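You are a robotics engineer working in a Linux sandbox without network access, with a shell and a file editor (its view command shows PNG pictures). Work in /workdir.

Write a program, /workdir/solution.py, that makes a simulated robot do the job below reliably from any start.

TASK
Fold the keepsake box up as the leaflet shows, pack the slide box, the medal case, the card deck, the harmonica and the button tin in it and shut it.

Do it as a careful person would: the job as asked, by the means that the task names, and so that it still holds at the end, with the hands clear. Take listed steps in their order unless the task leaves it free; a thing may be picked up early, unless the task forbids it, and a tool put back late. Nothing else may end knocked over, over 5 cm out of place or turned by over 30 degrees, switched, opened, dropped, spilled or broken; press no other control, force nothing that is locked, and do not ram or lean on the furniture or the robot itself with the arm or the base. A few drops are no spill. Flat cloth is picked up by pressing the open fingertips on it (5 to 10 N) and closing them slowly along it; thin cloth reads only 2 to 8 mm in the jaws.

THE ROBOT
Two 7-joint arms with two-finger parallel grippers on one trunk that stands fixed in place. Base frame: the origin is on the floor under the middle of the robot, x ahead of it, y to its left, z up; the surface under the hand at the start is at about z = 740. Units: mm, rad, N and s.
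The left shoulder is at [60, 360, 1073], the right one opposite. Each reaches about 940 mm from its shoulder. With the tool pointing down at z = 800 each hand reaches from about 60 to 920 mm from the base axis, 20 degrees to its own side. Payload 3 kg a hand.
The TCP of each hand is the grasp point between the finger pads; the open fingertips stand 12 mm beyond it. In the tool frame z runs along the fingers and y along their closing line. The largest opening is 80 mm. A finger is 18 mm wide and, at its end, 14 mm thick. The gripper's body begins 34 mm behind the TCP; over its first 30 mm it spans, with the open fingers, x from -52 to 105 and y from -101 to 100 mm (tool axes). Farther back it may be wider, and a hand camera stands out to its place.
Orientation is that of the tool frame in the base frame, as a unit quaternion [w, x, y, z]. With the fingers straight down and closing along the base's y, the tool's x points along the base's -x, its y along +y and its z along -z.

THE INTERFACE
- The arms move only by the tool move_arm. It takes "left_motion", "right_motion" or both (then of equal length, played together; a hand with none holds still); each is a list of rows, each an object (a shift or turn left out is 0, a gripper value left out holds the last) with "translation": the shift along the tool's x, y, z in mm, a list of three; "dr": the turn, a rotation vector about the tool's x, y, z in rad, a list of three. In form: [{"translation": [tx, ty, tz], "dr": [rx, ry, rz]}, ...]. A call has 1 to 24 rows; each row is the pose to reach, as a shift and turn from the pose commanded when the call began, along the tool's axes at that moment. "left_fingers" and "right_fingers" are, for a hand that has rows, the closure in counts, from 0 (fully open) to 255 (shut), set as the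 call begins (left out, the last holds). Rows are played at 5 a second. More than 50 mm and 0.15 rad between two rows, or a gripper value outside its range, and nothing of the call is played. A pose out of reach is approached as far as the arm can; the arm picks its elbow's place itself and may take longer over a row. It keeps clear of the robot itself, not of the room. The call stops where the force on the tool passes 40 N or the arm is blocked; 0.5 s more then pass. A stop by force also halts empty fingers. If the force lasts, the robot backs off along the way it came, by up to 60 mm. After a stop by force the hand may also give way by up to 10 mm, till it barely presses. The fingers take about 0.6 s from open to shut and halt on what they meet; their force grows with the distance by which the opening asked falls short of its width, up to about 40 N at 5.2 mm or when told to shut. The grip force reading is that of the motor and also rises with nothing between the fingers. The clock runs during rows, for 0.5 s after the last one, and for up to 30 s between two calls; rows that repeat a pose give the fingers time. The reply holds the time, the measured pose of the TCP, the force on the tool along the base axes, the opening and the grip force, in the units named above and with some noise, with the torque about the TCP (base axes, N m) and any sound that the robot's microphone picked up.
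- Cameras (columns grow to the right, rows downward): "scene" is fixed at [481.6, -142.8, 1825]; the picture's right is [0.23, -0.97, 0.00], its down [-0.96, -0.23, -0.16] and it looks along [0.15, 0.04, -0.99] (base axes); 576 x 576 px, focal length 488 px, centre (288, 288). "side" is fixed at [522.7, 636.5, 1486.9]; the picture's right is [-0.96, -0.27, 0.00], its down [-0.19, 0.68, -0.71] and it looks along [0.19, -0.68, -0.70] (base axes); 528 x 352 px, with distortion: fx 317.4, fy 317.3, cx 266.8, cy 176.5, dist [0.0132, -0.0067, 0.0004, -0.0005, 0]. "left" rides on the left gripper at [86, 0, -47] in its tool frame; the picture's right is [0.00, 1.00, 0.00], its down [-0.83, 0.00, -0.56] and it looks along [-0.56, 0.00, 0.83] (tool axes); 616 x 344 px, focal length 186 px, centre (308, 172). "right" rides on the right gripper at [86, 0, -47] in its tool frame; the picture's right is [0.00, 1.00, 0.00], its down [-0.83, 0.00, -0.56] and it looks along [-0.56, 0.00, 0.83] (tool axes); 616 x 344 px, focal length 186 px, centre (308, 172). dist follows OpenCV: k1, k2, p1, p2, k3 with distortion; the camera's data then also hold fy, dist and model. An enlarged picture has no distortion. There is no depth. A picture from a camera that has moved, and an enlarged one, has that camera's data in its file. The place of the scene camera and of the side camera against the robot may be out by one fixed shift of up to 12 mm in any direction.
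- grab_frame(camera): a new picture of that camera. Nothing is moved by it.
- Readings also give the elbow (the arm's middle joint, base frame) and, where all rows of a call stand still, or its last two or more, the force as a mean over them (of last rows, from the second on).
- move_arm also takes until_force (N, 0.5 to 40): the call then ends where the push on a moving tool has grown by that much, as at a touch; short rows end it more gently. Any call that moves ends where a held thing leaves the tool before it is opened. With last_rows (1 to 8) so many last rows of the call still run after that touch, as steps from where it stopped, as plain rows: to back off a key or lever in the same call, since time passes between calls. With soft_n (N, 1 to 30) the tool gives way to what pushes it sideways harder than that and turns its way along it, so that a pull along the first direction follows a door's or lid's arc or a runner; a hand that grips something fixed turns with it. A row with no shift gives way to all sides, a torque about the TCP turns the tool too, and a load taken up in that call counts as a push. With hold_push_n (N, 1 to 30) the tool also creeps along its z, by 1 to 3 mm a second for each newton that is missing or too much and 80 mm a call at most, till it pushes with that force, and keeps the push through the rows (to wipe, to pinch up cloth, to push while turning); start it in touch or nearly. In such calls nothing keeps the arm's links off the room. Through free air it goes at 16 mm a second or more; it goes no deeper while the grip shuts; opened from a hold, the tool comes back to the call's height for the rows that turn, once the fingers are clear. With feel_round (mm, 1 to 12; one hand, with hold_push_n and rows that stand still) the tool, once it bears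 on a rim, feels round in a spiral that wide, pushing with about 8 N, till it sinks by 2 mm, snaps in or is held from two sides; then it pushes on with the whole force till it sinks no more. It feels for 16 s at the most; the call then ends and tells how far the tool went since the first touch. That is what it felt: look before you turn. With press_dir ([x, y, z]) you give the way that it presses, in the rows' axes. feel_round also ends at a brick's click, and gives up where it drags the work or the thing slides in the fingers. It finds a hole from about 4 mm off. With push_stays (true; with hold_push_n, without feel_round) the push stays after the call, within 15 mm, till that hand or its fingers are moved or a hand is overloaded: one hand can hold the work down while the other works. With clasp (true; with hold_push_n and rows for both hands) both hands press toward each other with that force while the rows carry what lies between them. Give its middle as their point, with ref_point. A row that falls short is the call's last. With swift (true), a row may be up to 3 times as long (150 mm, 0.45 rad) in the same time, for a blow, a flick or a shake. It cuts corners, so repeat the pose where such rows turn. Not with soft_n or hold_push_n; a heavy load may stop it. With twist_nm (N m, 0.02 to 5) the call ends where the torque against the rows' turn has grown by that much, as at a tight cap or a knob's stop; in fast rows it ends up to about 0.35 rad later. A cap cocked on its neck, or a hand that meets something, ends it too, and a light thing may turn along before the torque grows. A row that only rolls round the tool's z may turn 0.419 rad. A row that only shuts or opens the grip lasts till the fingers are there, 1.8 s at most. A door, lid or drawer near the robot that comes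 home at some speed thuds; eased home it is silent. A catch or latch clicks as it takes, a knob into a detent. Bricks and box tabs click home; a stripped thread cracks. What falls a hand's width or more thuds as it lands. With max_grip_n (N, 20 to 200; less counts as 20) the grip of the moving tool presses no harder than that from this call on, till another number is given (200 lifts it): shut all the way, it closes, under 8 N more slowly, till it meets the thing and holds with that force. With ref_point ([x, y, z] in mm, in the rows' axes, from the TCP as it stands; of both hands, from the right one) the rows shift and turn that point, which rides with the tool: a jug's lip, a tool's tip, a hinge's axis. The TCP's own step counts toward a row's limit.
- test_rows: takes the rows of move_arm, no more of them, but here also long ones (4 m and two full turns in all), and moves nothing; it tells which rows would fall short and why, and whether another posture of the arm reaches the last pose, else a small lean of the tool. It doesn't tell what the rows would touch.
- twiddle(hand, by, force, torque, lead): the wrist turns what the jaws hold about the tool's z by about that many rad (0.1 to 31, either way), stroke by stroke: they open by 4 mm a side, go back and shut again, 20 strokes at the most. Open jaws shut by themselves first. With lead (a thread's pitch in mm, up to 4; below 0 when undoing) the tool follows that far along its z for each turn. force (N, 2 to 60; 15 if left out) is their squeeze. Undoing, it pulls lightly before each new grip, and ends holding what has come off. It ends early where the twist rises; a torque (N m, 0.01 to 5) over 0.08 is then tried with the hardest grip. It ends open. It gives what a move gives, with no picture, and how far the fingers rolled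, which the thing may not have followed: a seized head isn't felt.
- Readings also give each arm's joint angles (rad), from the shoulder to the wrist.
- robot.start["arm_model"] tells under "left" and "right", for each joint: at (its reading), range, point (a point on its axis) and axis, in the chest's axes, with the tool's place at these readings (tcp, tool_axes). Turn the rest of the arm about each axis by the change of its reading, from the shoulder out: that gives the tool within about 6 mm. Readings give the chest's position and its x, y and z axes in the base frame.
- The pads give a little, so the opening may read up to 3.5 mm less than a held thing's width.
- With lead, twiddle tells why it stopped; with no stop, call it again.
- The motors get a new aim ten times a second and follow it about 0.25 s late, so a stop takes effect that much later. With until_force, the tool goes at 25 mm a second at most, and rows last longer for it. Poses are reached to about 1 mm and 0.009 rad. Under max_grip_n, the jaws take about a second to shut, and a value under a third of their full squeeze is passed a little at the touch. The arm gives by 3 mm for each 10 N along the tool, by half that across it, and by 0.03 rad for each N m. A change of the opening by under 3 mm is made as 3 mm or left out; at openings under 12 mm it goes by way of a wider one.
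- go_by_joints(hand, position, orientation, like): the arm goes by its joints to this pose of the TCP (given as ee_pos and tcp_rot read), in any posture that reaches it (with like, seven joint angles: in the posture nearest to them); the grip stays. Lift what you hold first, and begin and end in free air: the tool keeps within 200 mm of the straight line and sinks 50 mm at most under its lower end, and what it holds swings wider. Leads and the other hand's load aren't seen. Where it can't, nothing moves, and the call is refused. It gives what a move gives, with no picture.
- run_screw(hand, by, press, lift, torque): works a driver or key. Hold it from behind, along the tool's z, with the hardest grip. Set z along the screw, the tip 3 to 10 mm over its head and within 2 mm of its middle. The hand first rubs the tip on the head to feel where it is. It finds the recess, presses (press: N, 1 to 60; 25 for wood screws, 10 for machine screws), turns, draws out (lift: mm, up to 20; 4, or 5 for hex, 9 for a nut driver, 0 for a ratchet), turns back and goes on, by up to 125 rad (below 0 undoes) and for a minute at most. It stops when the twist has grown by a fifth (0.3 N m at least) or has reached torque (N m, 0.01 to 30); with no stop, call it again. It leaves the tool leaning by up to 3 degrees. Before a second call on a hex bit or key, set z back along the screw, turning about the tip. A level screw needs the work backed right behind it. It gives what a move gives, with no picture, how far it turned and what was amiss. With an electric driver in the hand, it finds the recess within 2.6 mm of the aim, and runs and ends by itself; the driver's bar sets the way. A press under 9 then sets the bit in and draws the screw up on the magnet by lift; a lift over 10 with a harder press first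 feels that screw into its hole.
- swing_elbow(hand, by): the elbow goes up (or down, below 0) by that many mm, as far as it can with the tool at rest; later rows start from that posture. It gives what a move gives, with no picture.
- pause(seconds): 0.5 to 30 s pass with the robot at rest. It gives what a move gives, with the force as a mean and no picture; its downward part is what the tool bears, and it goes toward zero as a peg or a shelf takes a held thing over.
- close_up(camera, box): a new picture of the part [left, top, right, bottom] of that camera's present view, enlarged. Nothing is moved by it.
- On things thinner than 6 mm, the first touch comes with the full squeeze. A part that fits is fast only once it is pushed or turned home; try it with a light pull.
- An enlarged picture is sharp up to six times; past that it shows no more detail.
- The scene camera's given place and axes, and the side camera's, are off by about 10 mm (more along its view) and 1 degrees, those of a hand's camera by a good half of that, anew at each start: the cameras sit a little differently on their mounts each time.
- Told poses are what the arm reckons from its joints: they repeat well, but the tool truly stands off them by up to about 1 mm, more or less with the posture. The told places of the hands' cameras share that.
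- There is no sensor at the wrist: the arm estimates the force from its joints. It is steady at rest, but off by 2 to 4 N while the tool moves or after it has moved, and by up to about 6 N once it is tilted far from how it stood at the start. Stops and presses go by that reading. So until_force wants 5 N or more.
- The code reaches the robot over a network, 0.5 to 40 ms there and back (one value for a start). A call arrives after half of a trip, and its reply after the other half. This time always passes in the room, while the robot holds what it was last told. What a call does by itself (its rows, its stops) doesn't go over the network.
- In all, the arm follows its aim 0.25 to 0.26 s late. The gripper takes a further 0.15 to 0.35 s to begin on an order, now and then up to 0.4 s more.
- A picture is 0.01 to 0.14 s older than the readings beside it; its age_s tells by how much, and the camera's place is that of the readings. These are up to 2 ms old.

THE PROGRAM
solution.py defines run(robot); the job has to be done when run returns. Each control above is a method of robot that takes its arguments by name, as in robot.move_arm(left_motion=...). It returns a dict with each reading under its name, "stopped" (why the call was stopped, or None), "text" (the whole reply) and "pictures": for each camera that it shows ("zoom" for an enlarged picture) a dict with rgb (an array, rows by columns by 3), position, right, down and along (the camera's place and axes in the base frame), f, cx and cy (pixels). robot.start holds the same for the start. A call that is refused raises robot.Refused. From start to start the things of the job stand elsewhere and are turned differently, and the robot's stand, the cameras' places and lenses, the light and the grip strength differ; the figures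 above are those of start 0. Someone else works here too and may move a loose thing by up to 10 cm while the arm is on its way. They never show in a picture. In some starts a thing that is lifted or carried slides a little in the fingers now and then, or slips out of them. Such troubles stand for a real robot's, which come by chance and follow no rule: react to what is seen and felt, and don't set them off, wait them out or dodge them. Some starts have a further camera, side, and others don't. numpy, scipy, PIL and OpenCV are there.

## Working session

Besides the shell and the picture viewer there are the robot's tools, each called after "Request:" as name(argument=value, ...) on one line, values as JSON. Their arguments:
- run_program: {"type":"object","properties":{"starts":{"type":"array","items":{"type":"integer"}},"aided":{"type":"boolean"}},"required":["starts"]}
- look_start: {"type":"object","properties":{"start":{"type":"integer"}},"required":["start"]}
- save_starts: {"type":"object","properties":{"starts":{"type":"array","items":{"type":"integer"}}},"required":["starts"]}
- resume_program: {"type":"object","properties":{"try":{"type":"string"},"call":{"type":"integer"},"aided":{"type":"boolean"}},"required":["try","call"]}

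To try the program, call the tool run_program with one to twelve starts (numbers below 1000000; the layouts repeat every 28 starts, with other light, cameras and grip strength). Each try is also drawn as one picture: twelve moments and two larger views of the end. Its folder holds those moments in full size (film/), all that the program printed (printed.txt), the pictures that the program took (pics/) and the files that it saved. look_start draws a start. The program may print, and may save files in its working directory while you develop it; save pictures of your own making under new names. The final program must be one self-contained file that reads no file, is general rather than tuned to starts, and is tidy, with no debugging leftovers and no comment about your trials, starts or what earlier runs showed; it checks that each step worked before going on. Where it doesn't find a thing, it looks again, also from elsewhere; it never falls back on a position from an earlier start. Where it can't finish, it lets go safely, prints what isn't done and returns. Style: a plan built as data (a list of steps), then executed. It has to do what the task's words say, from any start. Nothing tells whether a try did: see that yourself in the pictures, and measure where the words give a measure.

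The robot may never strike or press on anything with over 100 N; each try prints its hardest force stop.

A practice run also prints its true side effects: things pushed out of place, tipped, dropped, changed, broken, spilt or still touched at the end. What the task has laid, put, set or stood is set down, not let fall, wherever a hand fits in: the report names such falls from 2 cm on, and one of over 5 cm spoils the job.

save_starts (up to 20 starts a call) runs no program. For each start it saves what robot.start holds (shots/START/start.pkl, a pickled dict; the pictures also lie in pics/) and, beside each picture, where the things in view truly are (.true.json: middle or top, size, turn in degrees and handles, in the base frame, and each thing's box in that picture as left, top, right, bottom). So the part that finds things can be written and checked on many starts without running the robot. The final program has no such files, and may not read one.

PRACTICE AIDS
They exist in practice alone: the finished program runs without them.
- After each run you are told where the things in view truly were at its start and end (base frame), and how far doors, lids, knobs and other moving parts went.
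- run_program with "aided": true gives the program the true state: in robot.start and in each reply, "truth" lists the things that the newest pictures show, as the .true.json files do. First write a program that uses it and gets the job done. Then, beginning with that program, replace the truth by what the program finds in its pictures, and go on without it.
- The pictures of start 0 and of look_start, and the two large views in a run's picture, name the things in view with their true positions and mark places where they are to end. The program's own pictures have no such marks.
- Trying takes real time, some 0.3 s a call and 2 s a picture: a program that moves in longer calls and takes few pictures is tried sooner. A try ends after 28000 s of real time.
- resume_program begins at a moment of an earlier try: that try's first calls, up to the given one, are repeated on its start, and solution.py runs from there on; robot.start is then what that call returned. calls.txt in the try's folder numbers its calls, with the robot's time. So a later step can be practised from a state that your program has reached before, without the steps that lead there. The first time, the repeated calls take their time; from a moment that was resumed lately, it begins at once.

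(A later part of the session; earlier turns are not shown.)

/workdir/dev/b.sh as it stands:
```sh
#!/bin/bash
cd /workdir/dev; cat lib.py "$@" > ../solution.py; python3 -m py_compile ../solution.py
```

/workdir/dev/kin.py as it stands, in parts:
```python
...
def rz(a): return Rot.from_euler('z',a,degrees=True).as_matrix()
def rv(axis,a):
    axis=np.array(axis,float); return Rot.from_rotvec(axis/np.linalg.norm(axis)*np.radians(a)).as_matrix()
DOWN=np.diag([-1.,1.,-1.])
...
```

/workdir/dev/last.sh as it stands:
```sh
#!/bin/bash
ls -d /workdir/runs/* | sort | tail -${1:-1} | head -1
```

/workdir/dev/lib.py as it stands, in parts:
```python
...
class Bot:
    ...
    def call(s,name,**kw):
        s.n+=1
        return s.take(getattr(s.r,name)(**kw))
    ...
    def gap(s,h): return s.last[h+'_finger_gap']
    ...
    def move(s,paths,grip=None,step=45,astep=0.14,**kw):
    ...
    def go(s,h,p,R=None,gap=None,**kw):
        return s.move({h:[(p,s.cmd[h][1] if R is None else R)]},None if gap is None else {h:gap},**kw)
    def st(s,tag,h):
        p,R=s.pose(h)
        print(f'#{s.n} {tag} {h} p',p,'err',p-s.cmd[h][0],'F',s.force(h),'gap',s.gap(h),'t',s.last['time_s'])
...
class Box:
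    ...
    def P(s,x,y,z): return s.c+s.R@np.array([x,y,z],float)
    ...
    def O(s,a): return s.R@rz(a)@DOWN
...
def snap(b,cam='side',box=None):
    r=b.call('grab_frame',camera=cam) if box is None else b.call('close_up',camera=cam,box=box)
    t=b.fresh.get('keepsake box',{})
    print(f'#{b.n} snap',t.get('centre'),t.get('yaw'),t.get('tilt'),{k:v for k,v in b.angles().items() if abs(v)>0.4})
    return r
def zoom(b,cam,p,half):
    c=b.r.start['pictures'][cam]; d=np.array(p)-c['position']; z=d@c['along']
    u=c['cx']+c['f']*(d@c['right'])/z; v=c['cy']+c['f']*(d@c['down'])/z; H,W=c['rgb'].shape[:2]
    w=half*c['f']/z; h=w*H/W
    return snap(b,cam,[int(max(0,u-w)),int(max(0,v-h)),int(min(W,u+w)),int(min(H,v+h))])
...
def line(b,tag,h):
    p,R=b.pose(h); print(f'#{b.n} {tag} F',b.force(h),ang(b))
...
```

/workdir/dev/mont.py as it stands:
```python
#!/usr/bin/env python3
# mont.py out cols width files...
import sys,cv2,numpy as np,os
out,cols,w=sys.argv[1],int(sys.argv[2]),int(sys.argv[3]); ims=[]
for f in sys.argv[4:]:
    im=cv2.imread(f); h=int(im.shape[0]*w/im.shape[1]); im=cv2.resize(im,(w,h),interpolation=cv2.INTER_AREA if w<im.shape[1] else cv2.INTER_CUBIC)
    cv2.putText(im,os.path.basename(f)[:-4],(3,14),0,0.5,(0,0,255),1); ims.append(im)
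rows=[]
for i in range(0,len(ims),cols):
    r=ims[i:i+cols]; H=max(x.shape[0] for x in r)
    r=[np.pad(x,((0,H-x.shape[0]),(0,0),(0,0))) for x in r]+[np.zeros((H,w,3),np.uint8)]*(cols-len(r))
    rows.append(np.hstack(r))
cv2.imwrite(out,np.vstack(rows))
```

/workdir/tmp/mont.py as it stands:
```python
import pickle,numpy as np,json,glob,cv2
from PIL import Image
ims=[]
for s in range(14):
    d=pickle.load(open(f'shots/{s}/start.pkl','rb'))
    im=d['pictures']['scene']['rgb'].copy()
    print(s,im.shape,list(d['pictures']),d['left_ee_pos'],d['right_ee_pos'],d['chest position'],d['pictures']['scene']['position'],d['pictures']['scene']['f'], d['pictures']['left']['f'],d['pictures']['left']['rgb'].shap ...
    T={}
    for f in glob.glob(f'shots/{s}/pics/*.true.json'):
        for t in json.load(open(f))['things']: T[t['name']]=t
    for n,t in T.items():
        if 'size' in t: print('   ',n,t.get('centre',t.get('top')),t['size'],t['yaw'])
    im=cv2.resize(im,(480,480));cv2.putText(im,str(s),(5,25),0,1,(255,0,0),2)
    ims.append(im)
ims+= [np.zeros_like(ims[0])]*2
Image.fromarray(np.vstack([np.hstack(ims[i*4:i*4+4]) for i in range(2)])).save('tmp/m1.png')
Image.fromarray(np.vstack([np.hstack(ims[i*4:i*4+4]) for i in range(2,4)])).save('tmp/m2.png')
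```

Request:
run_program(starts=[5])

```text
start 5: the program ran to its end; ended at 98 s after 90 calls; force stops 0; side effects: none; picture: runs/015_start5/film.png
truly, at the start (base frame, mm): keepsake box middle [604.0, -97.0, 741.0], turned -6.0 degrees; slide box middle [520.0, 317.0, 750.0], turned -32.0 degrees; keepsake box inside top [604.0, -95.0, 743.0], turned -6.0 degrees; medal case middle [684.0, 371.0, 750.0], turned -71.0 degrees; card deck middle [502.0, -373.0, 749.0], turned -84.0 degrees; harmonica middle [858.0, -383.0, 749.0], turned 59.0 degrees; button tin middle [606.0, -476.0, 750.0], turned -9.0 degrees; keepsake box left front ear middle [464.0, -216.0, 741.0], turned to -0.0 degrees (shut 90.0, open 0.0); keepsake box wall top middle [588.0, -257.0, 741.0], turned to -0.0 degrees (shut 90.0, open 0.0); keepsake box inner wall middle [585.0, -285.0, 741.0], turned to 0.0 degrees (shut 90.0, open 0.0); keepsake box front wall middle [591.0, -228.0, 741.0], turned to -0.0 degrees (shut 90.0, open 0.0); keepsake box left side middle [477.0, -84.0, 741.0], turned to 0.0 degrees (shut 90.0, open 0.0); keepsake box left back ear middle [490.0, 47.0, 741.0], turned to 0.0 degrees (shut 90.0, open 0.0); keepsake box left lid wing middle [512.0, 176.0, 741.0], turned to 0.0 degrees (shut 90.0, open 0.0); keepsake box back wall middle [616.0, 35.0, 741.0], turned to -0.0 degrees (shut 90.0, open 0.0); keepsake box lid middle [629.0, 161.0, 741.0], turned to 0.0 degrees (shut 90.0, open 0.0)
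truly, at the end (base frame, mm): keepsake box middle [606.0, -96.0, 741.0], turned -6.0 degrees; slide box middle [520.0, 317.0, 750.0], turned -32.0 degrees; keepsake box inside top [606.0, -95.0, 743.0], turned -6.0 degrees; medal case middle [684.0, 371.0, 750.0], turned -71.0 degrees; card deck middle [502.0, -373.0, 749.0], turned -84.0 degrees; harmonica middle [858.0, -383.0, 749.0], turned 59.0 degrees; button tin middle [606.0, -476.0, 750.0], turned -9.0 degrees; keepsake box back wall middle [618.0, 35.0, 741.0], turned to -0.0 degrees (shut 90.0, open 0.0); keepsake box right side middle [732.0, -109.0, 742.0], turned to 0.0 degrees (shut 90.0, open 0.0); keepsake box left side middle [479.0, -84.0, 742.0], turned to 0.0 degrees (shut 90.0, open 0.0); keepsake box right back ear middle [745.0, 23.0, 742.0], turned to 0.0 degrees (shut 90.0, open 0.0); keepsake box left back ear middle [492.0, 47.0, 742.0], turned to 0.0 degrees (shut 90.0, open 0.0); keepsake box front wall middle [593.0, -228.0, 742.0], turned to 0.0 degrees (shut 90.0, open 0.0); keepsake box wall top middle [590.0, -257.0, 742.0], turned to -0.0 degrees (shut 90.0, open 0.0); keepsake box right front ear middle [719.0, -240.0, 742.0], turned to 0.0 degrees (shut 90.0, open 0.0); keepsake box left front ear middle [466.0, -216.0, 742.0], turned to 0.0 degrees (shut 90.0, open 0.0)
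truly, parts that move: keepsake box left front ear turns from 90 (shut) to 0 (open) degrees: -0 at the start, -0 to -0 on the way, 0 at the end; keepsake box wall top turns from 90 (shut) to 0 (open) degrees: -0 at the start, -0 to -0 on the way, -0 at the end; keepsake box inner wall turns from 90 (shut) to 0 (open) degrees: 0 at the start, 0 to 0 on the way, 0 at the end; keepsake box front wall turns from 90 (shut) to 0 (open) degrees: -0 at the start, -0 to -0 on the way, 0 at the end; keepsake box left side turns from 90 (shut) to 0 (open) degrees: 0 at the start, 0 to 0 on the way, 0 at the end; keepsake box left back ear turns from 90 (shut) to 0 (open) degrees: 0 at the start, 0 to 0 on the way, 0 at the end; keepsake box left lid wing turns from 90 (shut) to 0 (open) degrees: 0 at the start, 0 to 0 on the way, 0 at the end; keepsake box back wall turns from 90 (shut) to 0 (open) degrees: -0 at the start, -0 to -0 on the way, -0 at the end
yaw 0 gap 0 tilt 0 d [  0.2   0.2 100. ] h 11.7 guess 12.0 F -0.3 [0.06, 0.05, -0.05]
yaw 0 gap 0 tilt 10 d [  0.3 -17.3  98.5] h 13.5 guess 14.2 F 0.9 [0.14, -0.08, 0.05]
yaw 0 gap 0 tilt 20 d [ -0.2 -34.3  93.9] h 15.1 guess 16.1 F 1.3 [0.14, 0.17, 0.14]
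yaw 0 gap 0 tilt 30 d [ -0.4 -49.7  86.8] h 16.3 guess 21.1 F 3.3 [0.03, 0.12, 0.2]
yaw 0 gap 0 tilt 40 d [ -0.1 -64.   76.9] h 32.2 guess 38.9 F 3.5 [-0.02, -0.06, 0.03]
yaw 0 gap 0 tilt 50 d [  0.  -77.2  63.5] h 49.6 guess 55.5 F 2.5 [0.12, 0.04, 0.0]
yaw 0 gap 80 tilt 3 d [ 0.4 -5.2 99.9] h 14.3 guess 14.8 F 1.7 [-0.03, 0.02, 0.21]
yaw 0 gap 80 tilt 8 d [  0.2 -13.4  99.1] h 18.8 guess 19.4 F 1.2 [0.04, -0.04, 0.02]
yaw 0 gap 80 tilt 20 d [ -0.2 -34.7  93.8] h 29.6 guess 29.7 F 2.7 [0.02, 0.14, 0.0]
yaw 0 gap 80 tilt 35 d [  0.  -57.1  82.1] h 40.0 guess 40.8 F 4.1 [0.02, 0.04, -0.07]
yaw 0 gap 80 tilt 45 d [ -0.4 -70.7  70.7] h 46.3 guess 47.4 F 4.1 [-0.03, 0.08, -0.06]
yaw 90 gap 0 tilt 10 d [17.6  0.1 98.4] h 12.7 guess 13.4 F 1.7 [-0.04, 0.18, 0.13]
yaw 90 gap 0 tilt 25 d [42.4  0.4 90.6] h 13.9 guess 14.7 F 0.7 [0.05, 0.15, 0.05]
yaw 90 gap 0 tilt 35 d [57.1 -0.2 82.1] h 14.1 guess 27.9 F 3.3 [0.02, 0.05, -0.03]
yaw 90 gap 0 tilt 45 d [70.5 -0.3 70.9] h 31.3 guess 45.3 F 3.4 [-0.05, -0.01, -0.11]
yaw 90 gap 0 tilt 55 d [82.   0.4 57.2] h 49.1 guess 61.3 F 4.8 [-0.18, 0.06, 0.08]
yaw -90 gap 0 tilt 10 d [-17.3   0.4  98.5] h 13.4 guess 13.4 F 0.4 [-0.03, 0.07, 0.09]
yaw -90 gap 0 tilt 20 d [-34.3  -0.5  93.9] h 14.5 guess 14.4 F 1.4 [0.01, 0.01, 0.03]
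yaw -90 gap 0 tilt 30 d [-50.    0.   86.6] h 14.8 guess 14.9 F 1.7 [0.24, 0.07, 0.04]
yaw -90 gap 0 tilt 40 d [-64.3   0.4  76.6] h 14.9 guess 15.0 F 2.2 [0.16, 0.28, 0.14]
yaw -90 gap 0 tilt 50 d [-76.8  -0.2  64. ] h 14.4 guess 16.7 F 3.7 [-0.13, -0.09, -0.2]
```

```bash
cd /workdir
cat > dev/e5.py <<'EOF'
def run(robot):
    b=Bot(robot); snap(b,'right'); B=Box(b)
    b.move({'left':[(b.cmd['left'][0]+[0,0,100],b.cmd['left'][1])],'right':[(b.cmd['right'][0]+[-20,0,0],b.cmd['right'][1])]})
    b.go('right',b.cmd['right'][0]+[0,0,100],B.O(0))
    b.go('left',[500,350,950],DOWN)
    def G(a,r,tilt=None):
        t=a if tilt is None else tilt
        R=B.R@rv([0,1,0],t-90)@rz(90)@DOWN
        a=np.radians(a)
        return B.P(-101.6-r*np.cos(a),0,1.5+r*np.sin(a)),R
    def arc(a0,a1,r=48):
        b.move({'right':[G(x,r) for x in np.linspace(a0,a1,int(abs(a1-a0)/7)+2)[1:]]});line(b,a1,'right')
    p,R=G(50,90,65);b.go('right',p,R,gap=45)
    p,R=G(48,48,65);b.go('right',p,R)
    b.move({'right':[G(55,48,65),G(60,48,65),G(65,48),G(65,48)]},{'right':0});line(b,'grip','right');print(b.gap('right'))
    a=65
    for dw in (1,10,30,60,120):
        arc(a,128)
        for k in range(int(np.ceil(dw/30))): b.call('pause',seconds=min(30,dw))
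        line(b,f'dwell {dw}','right')
        arc(128,85);a=85
        b.move({'right':[b.cmd['right']]*4},{'right':60});line(b,'free','right')
        if dw==30: b.call('pause',seconds=30);line(b,'free+30','right')
        B.c[:2]=b.fresh['keepsake box']['centre'][:2]
        b.move({'right':[G(85,48)]*4},{'right':0})
EOF
dev/b.sh e5.py
```

```text
(no output)
```

Request:
resume_program(try="010_start5", call=28, aided=true)

```text
start 5: the program ran to its end; ended at 334 s after 37 calls; force stops 1, the hardest at 47 N; side effects: none; picture: runs/016_start5/film.png
truly, at the start (base frame, mm): keepsake box middle [604.0, -97.0, 741.0], turned -6.0 degrees; slide box middle [520.0, 317.0, 750.0], turned -32.0 degrees; keepsake box inside top [604.0, -95.0, 743.0], turned -6.0 degrees; medal case middle [684.0, 371.0, 750.0], turned -71.0 degrees; card deck middle [502.0, -373.0, 749.0], turned -84.0 degrees; harmonica middle [858.0, -383.0, 749.0], turned 59.0 degrees; button tin middle [606.0, -476.0, 750.0], turned -9.0 degrees; keepsake box left front ear middle [464.0, -216.0, 741.0], turned to -0.0 degrees (shut 90.0, open 0.0); keepsake box wall top middle [588.0, -257.0, 741.0], turned to -0.0 degrees (shut 90.0, open 0.0); keepsake box inner wall middle [585.0, -285.0, 741.0], turned to 0.0 degrees (shut 90.0, open 0.0); keepsake box front wall middle [591.0, -228.0, 741.0], turned to -0.0 degrees (shut 90.0, open 0.0); keepsake box left side middle [477.0, -84.0, 741.0], turned to 0.0 degrees (shut 90.0, open 0.0); keepsake box left back ear middle [490.0, 47.0, 741.0], turned to 0.0 degrees (shut 90.0, open 0.0); keepsake box left lid wing middle [512.0, 176.0, 741.0], turned to 0.0 degrees (shut 90.0, open 0.0); keepsake box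 back wall middle [616.0, 35.0, 741.0], turned to -0.0 degrees (shut 90.0, open 0.0); keepsake box lid middle [629.0, 161.0, 741.0], turned to 0.0 degrees (shut 90.0, open 0.0)
truly, at the end (base frame, mm): keepsake box middle [528.0, -110.0, 742.0], turned -9.0 degrees; slide box middle [480.0, 325.0, 750.0], turned -29.0 degrees; keepsake box inside top [528.0, -108.0, 743.0], turned -9.0 degrees; medal case middle [684.0, 371.0, 750.0], turned -71.0 degrees; card deck middle [502.0, -373.0, 749.0], turned -84.0 degrees; harmonica middle [858.0, -383.0, 749.0], turned 59.0 degrees; button tin middle [606.0, -476.0, 750.0], turned -9.0 degrees; keepsake box left side middle [410.0, -92.0, 760.0], turned to 45.1 degrees (shut 90.0, open 0.0); keepsake box left front ear middle [390.0, -223.0, 760.0], turned to -0.0 degrees (shut 90.0, open 0.0); keepsake box left back ear middle [430.0, 38.0, 760.0], turned to 0.1 degrees (shut 90.0, open 0.0); keepsake box front wall middle [508.0, -240.0, 742.0], turned to 0.0 degrees (shut 90.0, open 0.0); keepsake box back wall middle [548.0, 21.0, 741.0], turned to -0.0 degrees (shut 90.0, open 0.0); keepsake box wall top middle [504.0, -269.0, 742.0], turned to -0.0 degrees (shut 90.0, open 0.0); keepsake box inner wall middle [500.0, -297.0, 742.0], turned to 0.0 degrees (shut 90.0, open 0.0); keepsake box right side middle [654.0, -129.0, 742.0], turned to 0.4 degrees (shut 90.0, open 0.0); keepsake box lid flap middle [585.0, 268.0, 742.0], turned to 0.0 degrees (shut 90.0, open 0.0)
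truly, parts that move: keepsake box left front ear turns from 90 (shut) to 0 (open) degrees: -0 at the start, -0 to -0 on the way, -0 at the end; keepsake box wall top turns from 90 (shut) to 0 (open) degrees: -0 at the start, -0 to -0 on the way, -0 at the end; keepsake box inner wall turns from 90 (shut) to 0 (open) degrees: 0 at the start, 0 to 0 on the way, 0 at the end; keepsake box front wall turns from 90 (shut) to 0 (open) degrees: -0 at the start, -0 to -0 on the way, 0 at the end; keepsake box left side turns from 90 (shut) to 0 (open) degrees: 0 at the start, 0 to 108 on the way, 45.1 at the end; keepsake box left back ear turns from 90 (shut) to 0 (open) degrees: 0 at the start, 0 to 0.1 on the way, 0.1 at the end; keepsake box left lid wing turns from 90 (shut) to 0 (open) degrees: 0 at the start, 0 to 0 on the way, 0 at the end; keepsake box back wall turns from 90 (shut) to 0 (open) degrees: -0 at the start, -0 to -0 on the way, -0 at the end
#1 snap [571.0, -93.0, 741.0] -4.0 0 {'left side': 41.9}
  [short] left [ -4.1   0.9 -11.7] []
#7 grip F [-1.9  0.9  3.7] 583 -92 741 -3 0 | Lside=51
3.4
  [short] right [ 9.1  0.4 14.7] []
#8 128 F [ 8.6 -3.8 31.9] 590 -94 741 -4 0 | Lside=107
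#9 dwell 1 F [ 8.9 -3.2 31.3] 590 -94 741 -4 0 | Lside=108
  [stop] stopped in row 2 (right hand): the force on the tool passed its limit at 47 N (the readings are from after the
#10 85 F [-0.7 -1.5 -0.9] 589 -93 742 -4 0 | Lside=108
#11 free F [-1.4 -3.8 -0.4] 606 -93 742 -2 0 | Lside=58
#13 128 F [-1.2 -2.1 -0.6] 606 -93 742 -2 0 | Lside=58
#14 dwell 10 F [-1.9 -1.6 -0.5] 606 -93 742 -2 0 | Lside=58
#15 85 F [-0.3 -0.9 -0.3] 606 -93 742 -2 0 | Lside=58
#16 free F [ 0.1  1.1 -2.3] 587 -95 742 -4 0 | Lside=46
#18 128 F [-1.  -3.5 -2.2] 585 -96 742 -4 0 | Lside=46
#19 dwell 30 F [ 0.  -1.4 -2.3] 585 -96 742 -4 0 | Lside=46
#20 85 F [-0.3 -1.5  1. ] 585 -96 742 -4 0 | Lside=46
#21 free F [ 0.8 -2.3  0.8] 572 -98 741 -5 0 | Lside=43
#22 free+30 F [ 0.9 -2.6  0.8] 572 -98 742 -5 0 | Lside=43
#24 128 F [-2.5 -1.4 -1.7] 562 -100 742 -5 0 | Lside=45
#26 dwell 60 F [-2.2 -1.3 -2. ] 562 -100 742 -5 0 | Lside=45
#27 85 F [ 1.7  0.4 -0.7] 562 -100 742 -5 0 | Lside=45
#28 free F [ 2.  -1.6  0.9] 556 -101 741 -6 0 | Lside=43
#30 128 F [-2.2 -2.6 -2. ] 552 -102 742 -6 0 | Lside=45
#34 dwell 120 F [-0.6 -3.3 -2.1] 552 -102 742 -6 0 | Lside=45
#35 85 F [-0.4 -0.2 -1.3] 552 -102 742 -6 0 | Lside=45
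#36 free F [ 2.4  0.6 -0.4] 541 -104 741 -7 0 | Lside=42
```

```bash
cd /workdir; cat > dev/e5.py <<'EOF'
def run(robot):
    b=Bot(robot); b.st('now','right'); print(b.last['right_wrist_torque'],b.last['right_tcp_rot'],b.last['right_joint angles'])
    snap(b,'right')
    zoom(b,'side',[480,-90,780],130)
    R=rv([1,0,0],-55)@rz(90)@DOWN
    b.go('left',[480,230,860],R)
    b.call('close_up',camera='left',box=[208,100,408,300])
    snap(b,'left')
EOF
dev/b.sh e5.py; grep -n . runs/016_start5/calls.txt | sed -n 30,40p
```

```text
30:30 31.8 s move_arm
31:31 33.1 s move_arm
32:32 36.9 s move_arm
33:33 39.8 s move_arm
34:34 40.6 s move_arm
35:35 41.9 s move_arm
36:36 44.6 s move_arm
37:37 46.1 s pause
38:38 46.9 s move_arm
39:39 48.8 s move_arm
40:40 51.1 s move_arm
```

Request:
resume_program(try="016_start5", call=37, aided=true)

```text
start 5: the program crashed; ended at 46 s after 1 calls; force stops 0; side effects: keep box left side is still touched; picture: runs/017_start5/film.png
truly, at the start (base frame, mm): keepsake box middle [604.0, -97.0, 741.0], turned -6.0 degrees; slide box middle [520.0, 317.0, 750.0], turned -32.0 degrees; keepsake box inside top [604.0, -95.0, 743.0], turned -6.0 degrees; medal case middle [684.0, 371.0, 750.0], turned -71.0 degrees; card deck middle [502.0, -373.0, 749.0], turned -84.0 degrees; harmonica middle [858.0, -383.0, 749.0], turned 59.0 degrees; button tin middle [606.0, -476.0, 750.0], turned -9.0 degrees; keepsake box left front ear middle [464.0, -216.0, 741.0], turned to -0.0 degrees (shut 90.0, open 0.0); keepsake box wall top middle [588.0, -257.0, 741.0], turned to -0.0 degrees (shut 90.0, open 0.0); keepsake box inner wall middle [585.0, -285.0, 741.0], turned to 0.0 degrees (shut 90.0, open 0.0); keepsake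 box front wall middle [591.0, -228.0, 741.0], turned to -0.0 degrees (shut 90.0, open 0.0); keepsake box left side middle [477.0, -84.0, 741.0], turned to 0.0 degrees (shut 90.0, open 0.0); keepsake box left back ear middle [490.0, 47.0, 741.0], turned to 0.0 degrees (shut 90.0, open 0.0); keepsake box left lid wing middle [512.0, 176.0, 741.0], turned to 0.0 degrees (shut 90.0, open 0.0); keepsake box back wall middle [616.0, 35.0, 741.0], turned to -0.0 degrees (shut 90.0, open 0.0); keepsake box lid middle [629.0, 161.0, 741.0], turned to 0.0 degrees (shut 90.0, open 0.0)
truly, at the end (base frame, mm): keepsake box middle [590.0, -94.0, 741.0], turned -4.0 degrees; slide box middle [480.0, 325.0, 750.0], turned -28.0 degrees; keepsake box inside top [590.0, -92.0, 743.0], turned -4.0 degrees; medal case middle [684.0, 371.0, 750.0], turned -71.0 degrees; card deck middle [502.0, -373.0, 749.0], turned -84.0 degrees; harmonica middle [858.0, -383.0, 749.0], turned 59.0 degrees; button tin middle [606.0, -476.0, 750.0], turned -9.0 degrees; keepsake box left side middle [496.0, -88.0, 766.0], turned to 107.5 degrees (shut 90.0, open 0.0); keepsake box left back ear middle [504.0, 44.0, 766.0], turned to 0.1 degrees (shut 90.0, open 0.0); keepsake box left front ear middle [488.0, -220.0, 766.0], turned to -0.0 degrees (shut 90.0, open 0.0); keepsake box back wall middle [598.0, 38.0, 741.0], turned to 0.0 degrees (shut 90.0, open 0.0); keepsake box front wall middle [581.0, -226.0, 742.0], turned to 0.0 degrees (shut 90.0, open 0.0); keepsake box wall top middle [579.0, -254.0, 742.0], turned to -0.0 degrees (shut 90.0, open 0.0); keepsake box inner wall middle [578.0, -283.0, 742.0], turned to 0.0 degrees (shut 90.0, open 0.0); keepsake box right side middle [717.0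, -102.0, 742.0], turned to 0.1 degrees (shut 90.0, open 0.0); keepsake box lid flap middle [614.0, 287.0, 742.0], turned to 0.0 degrees (shut 90.0, open 0.0)
truly, parts that move: keepsake box left front ear turns from 90 (shut) to 0 (open) degrees: -0 at the start, -0 to -0 on the way, -0 at the end; keepsake box wall top turns from 90 (shut) to 0 (open) degrees: -0 at the start, -0 to -0 on the way, -0 at the end; keepsake box inner wall turns from 90 (shut) to 0 (open) degrees: 0 at the start, 0 to 0 on the way, 0 at the end; keepsake box front wall turns from 90 (shut) to 0 (open) degrees: -0 at the start, -0 to -0 on the way, 0 at the end; keepsake box left side turns from 90 (shut) to 0 (open) degrees: 0 at the start, 0 to 107.5 on the way, 107.5 at the end; keepsake box left back ear turns from 90 (shut) to 0 (open) degrees: 0 at the start, 0 to 0.1 on the way, 0.1 at the end; keepsake box left lid wing turns from 90 (shut) to 0 (open) degrees: 0 at the start, 0 to 0 on the way, 0 at the end; keepsake box back wall turns from 90 (shut) to 0 (open) degrees: -0 at the start, -0 to -0 on the way, 0 at the end
#0 now right p [508.1 -87.7 794.1] err [0. 0. 0.] F [ 8.9 -3.2 31.3] gap 4.2 t 46.1
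[0.03, 0.11, -0.07] [-0.219, -0.647, 0.691, 0.238] [-2.248, -0.77, 2.632, 1.785, 0.641, 1.381, -1.464]
#1 snap [590.0, -94.0, 741.0] -4.0 0 {'left side': 107.5}
Traceback (most recent call last):
  File "solution.py", line 98, in run
    zoom(b,'side',[480,-90,780],130)
    ~~~~^^^^^^^^^^^^^^^^^^^^^^^^^^^^
  File "solution.py", line 82, in zoom
    c=b.r.start['pictures'][cam]; d=np.array(p)-c['position']; z=d@c['along']
      ~~~~~~~~~~~~~~~~~~~~~^^^^^
KeyError: 'side'
```

```bash
cd /workdir; d=$(dev/last.sh); ls $d/pics; dev/mont.py tmp/m.png 2 616 $(ls $d/pics/*.png | tail -4)
```

```text
048_right.json
048_right.png
```

View /workdir/tmp/m.png

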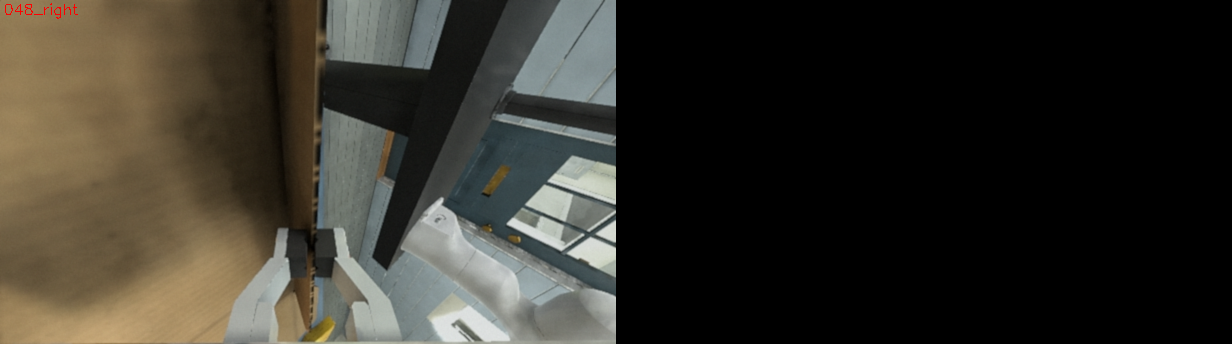

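```bash
cd /workdir && cat dev/lib.py && ls dev tmp runs
```

```text
import numpy as np, time
from scipy.spatial.transform import Rotation as Rot
np.set_printoptions(precision=1,suppress=True,linewidth=160)
def rz(a): return Rot.from_euler('z',a,degrees=True).as_matrix()
def rv(axis,a): 
    axis=np.array(axis,float); return Rot.from_rotvec(axis/np.linalg.norm(axis)*np.radians(a)).as_matrix()
DOWN=np.diag([-1.,1.,-1.])
def quat2R(q): return Rot.from_quat([q[1],q[2],q[3],q[0]]).as_matrix()
def R2quat(R):
    q=Rot.from_matrix(R).as_quat(); return [float(q[3]),float(q[0]),float(q[1]),float(q[2])]
HANDS=('left','right')
class Bot:
    def __init__(s,robot):
        s.r=robot; s.last=robot.start; s.cmd={}; s.truth={}; s.n=0
        s.take(robot.start)
        for h in HANDS: s.cmd[h]=s.pose(h)
    def take(s,r):
        if 'left_ee_pos' in r: s.last=r
        for t in r.get('truth',[]) or []: s.truth[t['name']]=t
        s.fresh={t['name']:t for t in r.get('truth',[]) or []}
        return r
    def call(s,name,**kw):
        s.n+=1
        return s.take(getattr(s.r,name)(**kw))
    def pose(s,h): return np.array(s.last[h+'_ee_pos'],float),quat2R(s.last[h+'_tcp_rot'])
    def force(s,h): return np.array(s.last[h+'_contact_force'],float)
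    def gap(s,h): return s.last[h+'_finger_gap']
    def interp(s,paths,step,astep):
        hs=list(paths); cur={h:s.cmd[h] for h in hs}; out={h:[] for h in hs}
        for k in range(len(paths[hs[0]])):
            n=1
            for h in hs:
                p,R=paths[h][k]
                n=max(n,int(np.ceil(np.linalg.norm(p-cur[h][0])/step-1e-6)),int(np.ceil(Rot.from_matrix(cur[h][1].T@R).magnitude()/astep-1e-6)))
            for h in hs:
                p,R=paths[h][k]; p0,R0=cur[h]; w=Rot.from_matrix(R0.T@R).as_rotvec()
                for i in range(1,n+1): out[h].append((p0+(p-p0)*i/n,R0@Rot.from_rotvec(w*i/n).as_matrix()))
                cur[h]=(np.array(p,float),R)
        return out
    def rows(s,h,poses):
        p0,R0=s.cmd[h]
        return [{'translation':[float(v) for v in R0.T@(p-p0)],'dr':[float(v) for v in Rot.from_matrix(R0.T@R).as_rotvec()]} for p,R in poses]
    def move(s,paths,grip=None,step=45,astep=0.14,**kw):
        paths={h:[(np.array(p,float),R) for p,R in v] for h,v in paths.items()}
        P=s.interp(paths,step,astep); N=len(next(iter(P.values())))
        for i in range(0,N,20):
            a=dict(kw)
            for h in P:
                a[h+'_motion']=s.rows(h,P[h][i:i+20])
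                if grip and h in grip: a[h+'_fingers']=int(round(255*(1-grip[h]/80)))
            r=s.call('move_arm',**a)
            if r['stopped'] or 'hold_push_n' in kw or 'soft_n' in kw:
                for h in P: s.cmd[h]=s.pose(h)
                if r['stopped']:
                    (print('  [stop]',r['stopped'][:110]) if 'until_force' not in kw else 0); return r
            else:
                for h in P:
                    s.cmd[h]=P[h][i:i+20][-1]
                    if np.linalg.norm(s.cmd[h][0]-s.pose(h)[0])>9:
                        print('  [short]',h,s.pose(h)[0]-s.cmd[h][0],[k+':'+str(v) for k,v in r.items() if k not in s.r.start and 'allow' not in k]); s.cmd[h]=s.pose(h)
        return r
    def go(s,h,p,R=None,gap=None,**kw):
        return s.move({h:[(p,s.cmd[h][1] if R is None else R)]},None if gap is None else {h:gap},**kw)
    def st(s,tag,h):
        p,R=s.pose(h)
        print(f'#{s.n} {tag} {h} p',p,'err',p-s.cmd[h][0],'F',s.force(h),'gap',s.gap(h),'t',s.last['time_s'])
    def angles(s):
        return {n[13:]:t['now'] for n,t in s.fresh.items() if 'now' in t}
class Box:
    def __init__(s,b):
        t=b.truth['keepsake box']; s.c=np.array([t['centre'][0],t['centre'][1],740.]); s.yaw=t['yaw']; s.R=rz(s.yaw)
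    def P(s,x,y,z): return s.c+s.R@np.array([x,y,z],float)
    def loc(s,p): return s.R.T@(np.array(p)-s.c)
    def O(s,a): return s.R@rz(a)@DOWN
def tcp(tip,R): return np.array(tip,float)-12*R[:,2]
def snap(b,cam='side',box=None):
    r=b.call('grab_frame',camera=cam) if box is None else b.call('close_up',camera=cam,box=box)
    t=b.fresh.get('keepsake box',{})
    print(f'#{b.n} snap',t.get('centre'),t.get('yaw'),t.get('tilt'),{k:v for k,v in b.angles().items() if abs(v)>0.4})
    return r
def zoom(b,cam,p,half):
    c=b.r.start['pictures'][cam]; d=np.array(p)-c['position']; z=d@c['along']
    u=c['cx']+c['f']*(d@c['right'])/z; v=c['cy']+c['f']*(d@c['down'])/z; H,W=c['rgb'].shape[:2]
    w=half*c['f']/z; h=w*H/W
    return snap(b,cam,[int(max(0,u-w)),int(max(0,v-h)),int(min(W,u+w)),int(min(H,v+h))])
def ang(b):
    t=b.fresh.get('keepsake box',{})
    return ' '.join(f'{v:.0f}' for v in list(t.get('centre',[]))+[t.get('yaw',0),t.get('tilt',0)])+' | '+' '.join(f"{k.replace('left ','L').replace('right ','R').replace(' ','')}={v:.0f}" for k,v in b.angles().items() if abs(v)>0.4)
def line(b,tag,h):
    p,R=b.pose(h); print(f'#{b.n} {tag} F',b.force(h),ang(b))
def press(b,h,n=20):
    R=b.cmd[h][1]
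    r=b.move({h:[b.cmd[h]]*6},hold_push_n=n,push_stays=True,press_dir=[float(v) for v in R.T@np.array([0,0,-1.])])
    b.st('press',h)
dev:
b.sh
e1.py
e2.py
e3.py
e4.py
e5.py
kin.py
last.sh
lib.py
mont.py

runs:
002_start0
004_start0
005_start0
006_start0
007_start0
008_start0
009_start0
010_start5
011_start5
012_start5
013_start5
014_start5
015_start5
016_start5
017_start5

tmp:
geo.py
m.png
m1.png
m2.png
mont.py
rect.py
```

```bash
cd /workdir && cat dev/kin.py && cat dev/e5.py && cat dev/e4.py; ls start0/pics
```

```text
import numpy as np,pickle
from scipy.spatial.transform import Rotation as Rot
np.set_printoptions(precision=2,suppress=True,linewidth=160)
def rz(a): return Rot.from_euler('z',a,degrees=True).as_matrix()
def rv(axis,a):
    axis=np.array(axis,float); return Rot.from_rotvec(axis/np.linalg.norm(axis)*np.radians(a)).as_matrix()
DOWN=np.diag([-1.,1.,-1.])
M=pickle.load(open('/workdir/shots/0/start.pkl','rb'))['arm_model']
def rod(a,t):
    K=np.array([[0,-a[2],a[1]],[a[2],0,-a[0]],[-a[1],a[0],0]]); return np.eye(3)+np.sin(t)*K+(1-np.cos(t))*K@K
class Arm:
    def __init__(s,h):
        m=M[h]; s.q0=np.array(m['at']); s.lim=np.array(m['range']); s.pt=np.array(m['point'])+[0,0,1073]; s.ax=np.array(m['axis']); s.ax/=np.linalg.norm(s.ax,axis=1)[:,None]
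        s.tcp=np.array(m['tcp'])+[0,0,1073]; s.T=np.array(m['tool_axes']).T; s.h=h
    def fk(s,q):
        R=np.eye(3);t=np.zeros(3);P=[];A=[]
        for i in range(7):
            P.append(R@s.pt[i]+t);A.append(R@s.ax[i])
            Ri=rod(s.ax[i],q[i]-s.q0[i]); t=t+R@(s.pt[i]-Ri@s.pt[i]); R=R@Ri
        return R@s.tcp+t,R@s.T,np.array(P),np.array(A)
    def ik(s,p,R,q,it=60,null=0.15):
        q=np.array(q,float); mid=s.lim.mean(1); half=(s.lim[:,1]-s.lim[:,0])/2
        for k in range(it):
            t,T,P,A=s.fk(q)
            e=np.r_[(p-t)/300,Rot.from_matrix(R@T.T).as_rotvec()]
            J=np.vstack([np.cross(A,t-P).T/300,A.T])
            Ji=J.T@np.linalg.inv(J@J.T+1e-3*np.eye(6))
            g=-((q-mid)/half)**5*(null if k<it-12 else 0)*3
            dq=Ji@e+(np.eye(7)-Ji@J)@g
            dq*=min(1,0.4/max(abs(dq).max(),1e-9))
            q=np.clip(q+dq,s.lim[:,0],s.lim[:,1])
        t,T,P,A=s.fk(q)
        err=np.linalg.norm(p-t)+300*Rot.from_matrix(R@T.T).magnitude()
        return q,err,np.minimum(q-s.lim[:,0],s.lim[:,1]-q)
    def spheres(s,q):
        t,T,P,A=s.fk(q); S=[]
        def cap(a,b,r):
            for u in np.linspace(0,1,max(2,int(np.linalg.norm(b-a)/30))): S.append(np.r_[a+(b-a)*u,r])
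        cap(P[1],P[2],65);cap(P[3]-A[3]*50,P[3]+A[3]*50,65)
        e=P[4]-A[4]*np.sign(A[4]@(P[4]-P[3]))*384
        cap(e,P[4],62); cap(P[5]-A[5]*70,P[5]+A[5]*70,55)
        cap(t-T[:,2]*260,t-T[:,2]*130,52)
        for z in (-55,-75): cap(t+T@[0,-75,z],t+T@[0,75,z],30)
        cap(t+T@[90,0,-50],t+T@[20,0,-95],20);cap(t+T@[-38,0,-55],t+T@[-38,0,-85],18)
        return np.array(S)
ARM={h:Arm(h) for h in ('left','right')}
def clearance(ql,qr):
    a=ARM['left'].spheres(ql);b=ARM['right'].spheres(qr)
    D=np.linalg.norm(a[:,None,:3]-b[None,:,:3],axis=2)-a[:,None,3]-b[None,:,3]
    i,j=np.unravel_index(D.argmin(),D.shape); return D.min(),a[i,:3],b[j,:3]
if __name__=='__main__':
    for h,q,p in (('left',[0.634, 0.73, 0.12, 1.51, -0.103, 0.906, 0.979],[591.4, -115.5, 875.8]),('right',[-0.159, 1.326, 0.935, 0.766, -0.929, 1.346, 0.248],[839.1, -197.5, 856.7])):
        print(ARM[h].fk(q)[0],p)
    print(clearance([0.634, 0.73, 0.12, 1.51, -0.103, 0.906, 0.979],[-0.159, 1.326, 0.935, 0.766, -0.929, 1.346, 0.248]))
    A=ARM['right']
    # min joint margin (deg) for right arm, tilt about y (outward +) and tilt about x (lean to the right +)
    for y in (-250,-100,50):
      for x in (470,620,780):
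        print('pos',x,y)
        for tx in (0,25,45):
            row=[]
            for ty in (-60,-45,-30,-15,0,15,30,45,60):
                R=rv([1,0,0],tx)@rv([0,1,0],-ty)@DOWN
                q,e,m=A.ik(np.array([x,y,760.]),R,A.q0)
                row.append('  x ' if e>3 else f'{np.degrees(m[:6].min()):3.0f}{"abcdefg"[m[:6].argmin()]}')
            print('  lean',tx,' '.join(row))
def run(robot):
    b=Bot(robot); b.st('now','right'); print(b.last['right_wrist_torque'],b.last['right_tcp_rot'],b.last['right_joint angles'])
    snap(b,'right')
    zoom(b,'side',[480,-90,780],130)
    R=rv([1,0,0],-55)@rz(90)@DOWN
    b.go('left',[480,230,860],R)
    b.call('close_up',camera='left',box=[208,100,408,300])
    snap(b,'left')
def run(robot):
    b=Bot(robot)
    b.go('left',[450,420,1000],DOWN)
    for yaw,gap,tl in ((0,0,(0,10,20,30,40,50)),(0,80,(3,8,20,35,45)),(90,0,(10,25,35,45,55)),(-90,0,(10,20,30,40,50))):
        b.go('right',[620,-60,860],rz(yaw)@DOWN,gap=gap)
        for t in tl:
            R=rv([1,0,0],t)@rz(yaw)@DOWN
            pts=np.array([[x,y,z] for x,y,z in [(9,gap/2+14,12),(-9,gap/2+14,12),(9,-gap/2-14,12),(-9,-gap/2-14,12),(0,101,-34),(0,-101,-34),(100,0,-36),(-52,0,-36)]])
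            zg=743-(pts@R.T)[:,2].min()
            b.go('right',[620,-60,zg+15],R)
            b.go('right',[620,-60,zg+4],R)
            r=b.go('right',[620,-60,zg-30],R,until_force=5,step=3)
            p,Rm=b.pose('right');f=b.force('right')[2]
            print(f'yaw {yaw} gap {gap} tilt {t} d {Rm.T@np.array([0,0,-100.])} h {p[2]-743:.1f} guess {zg-743:.1f} F {f:.1f}',r['right_wrist_torque'])
            b.go('right',[620,-60,zg+15],R)
000_left.json
000_left.png
000_right.json
000_right.png
000_scene.json
000_scene.png
000_side.json
000_side.png
```

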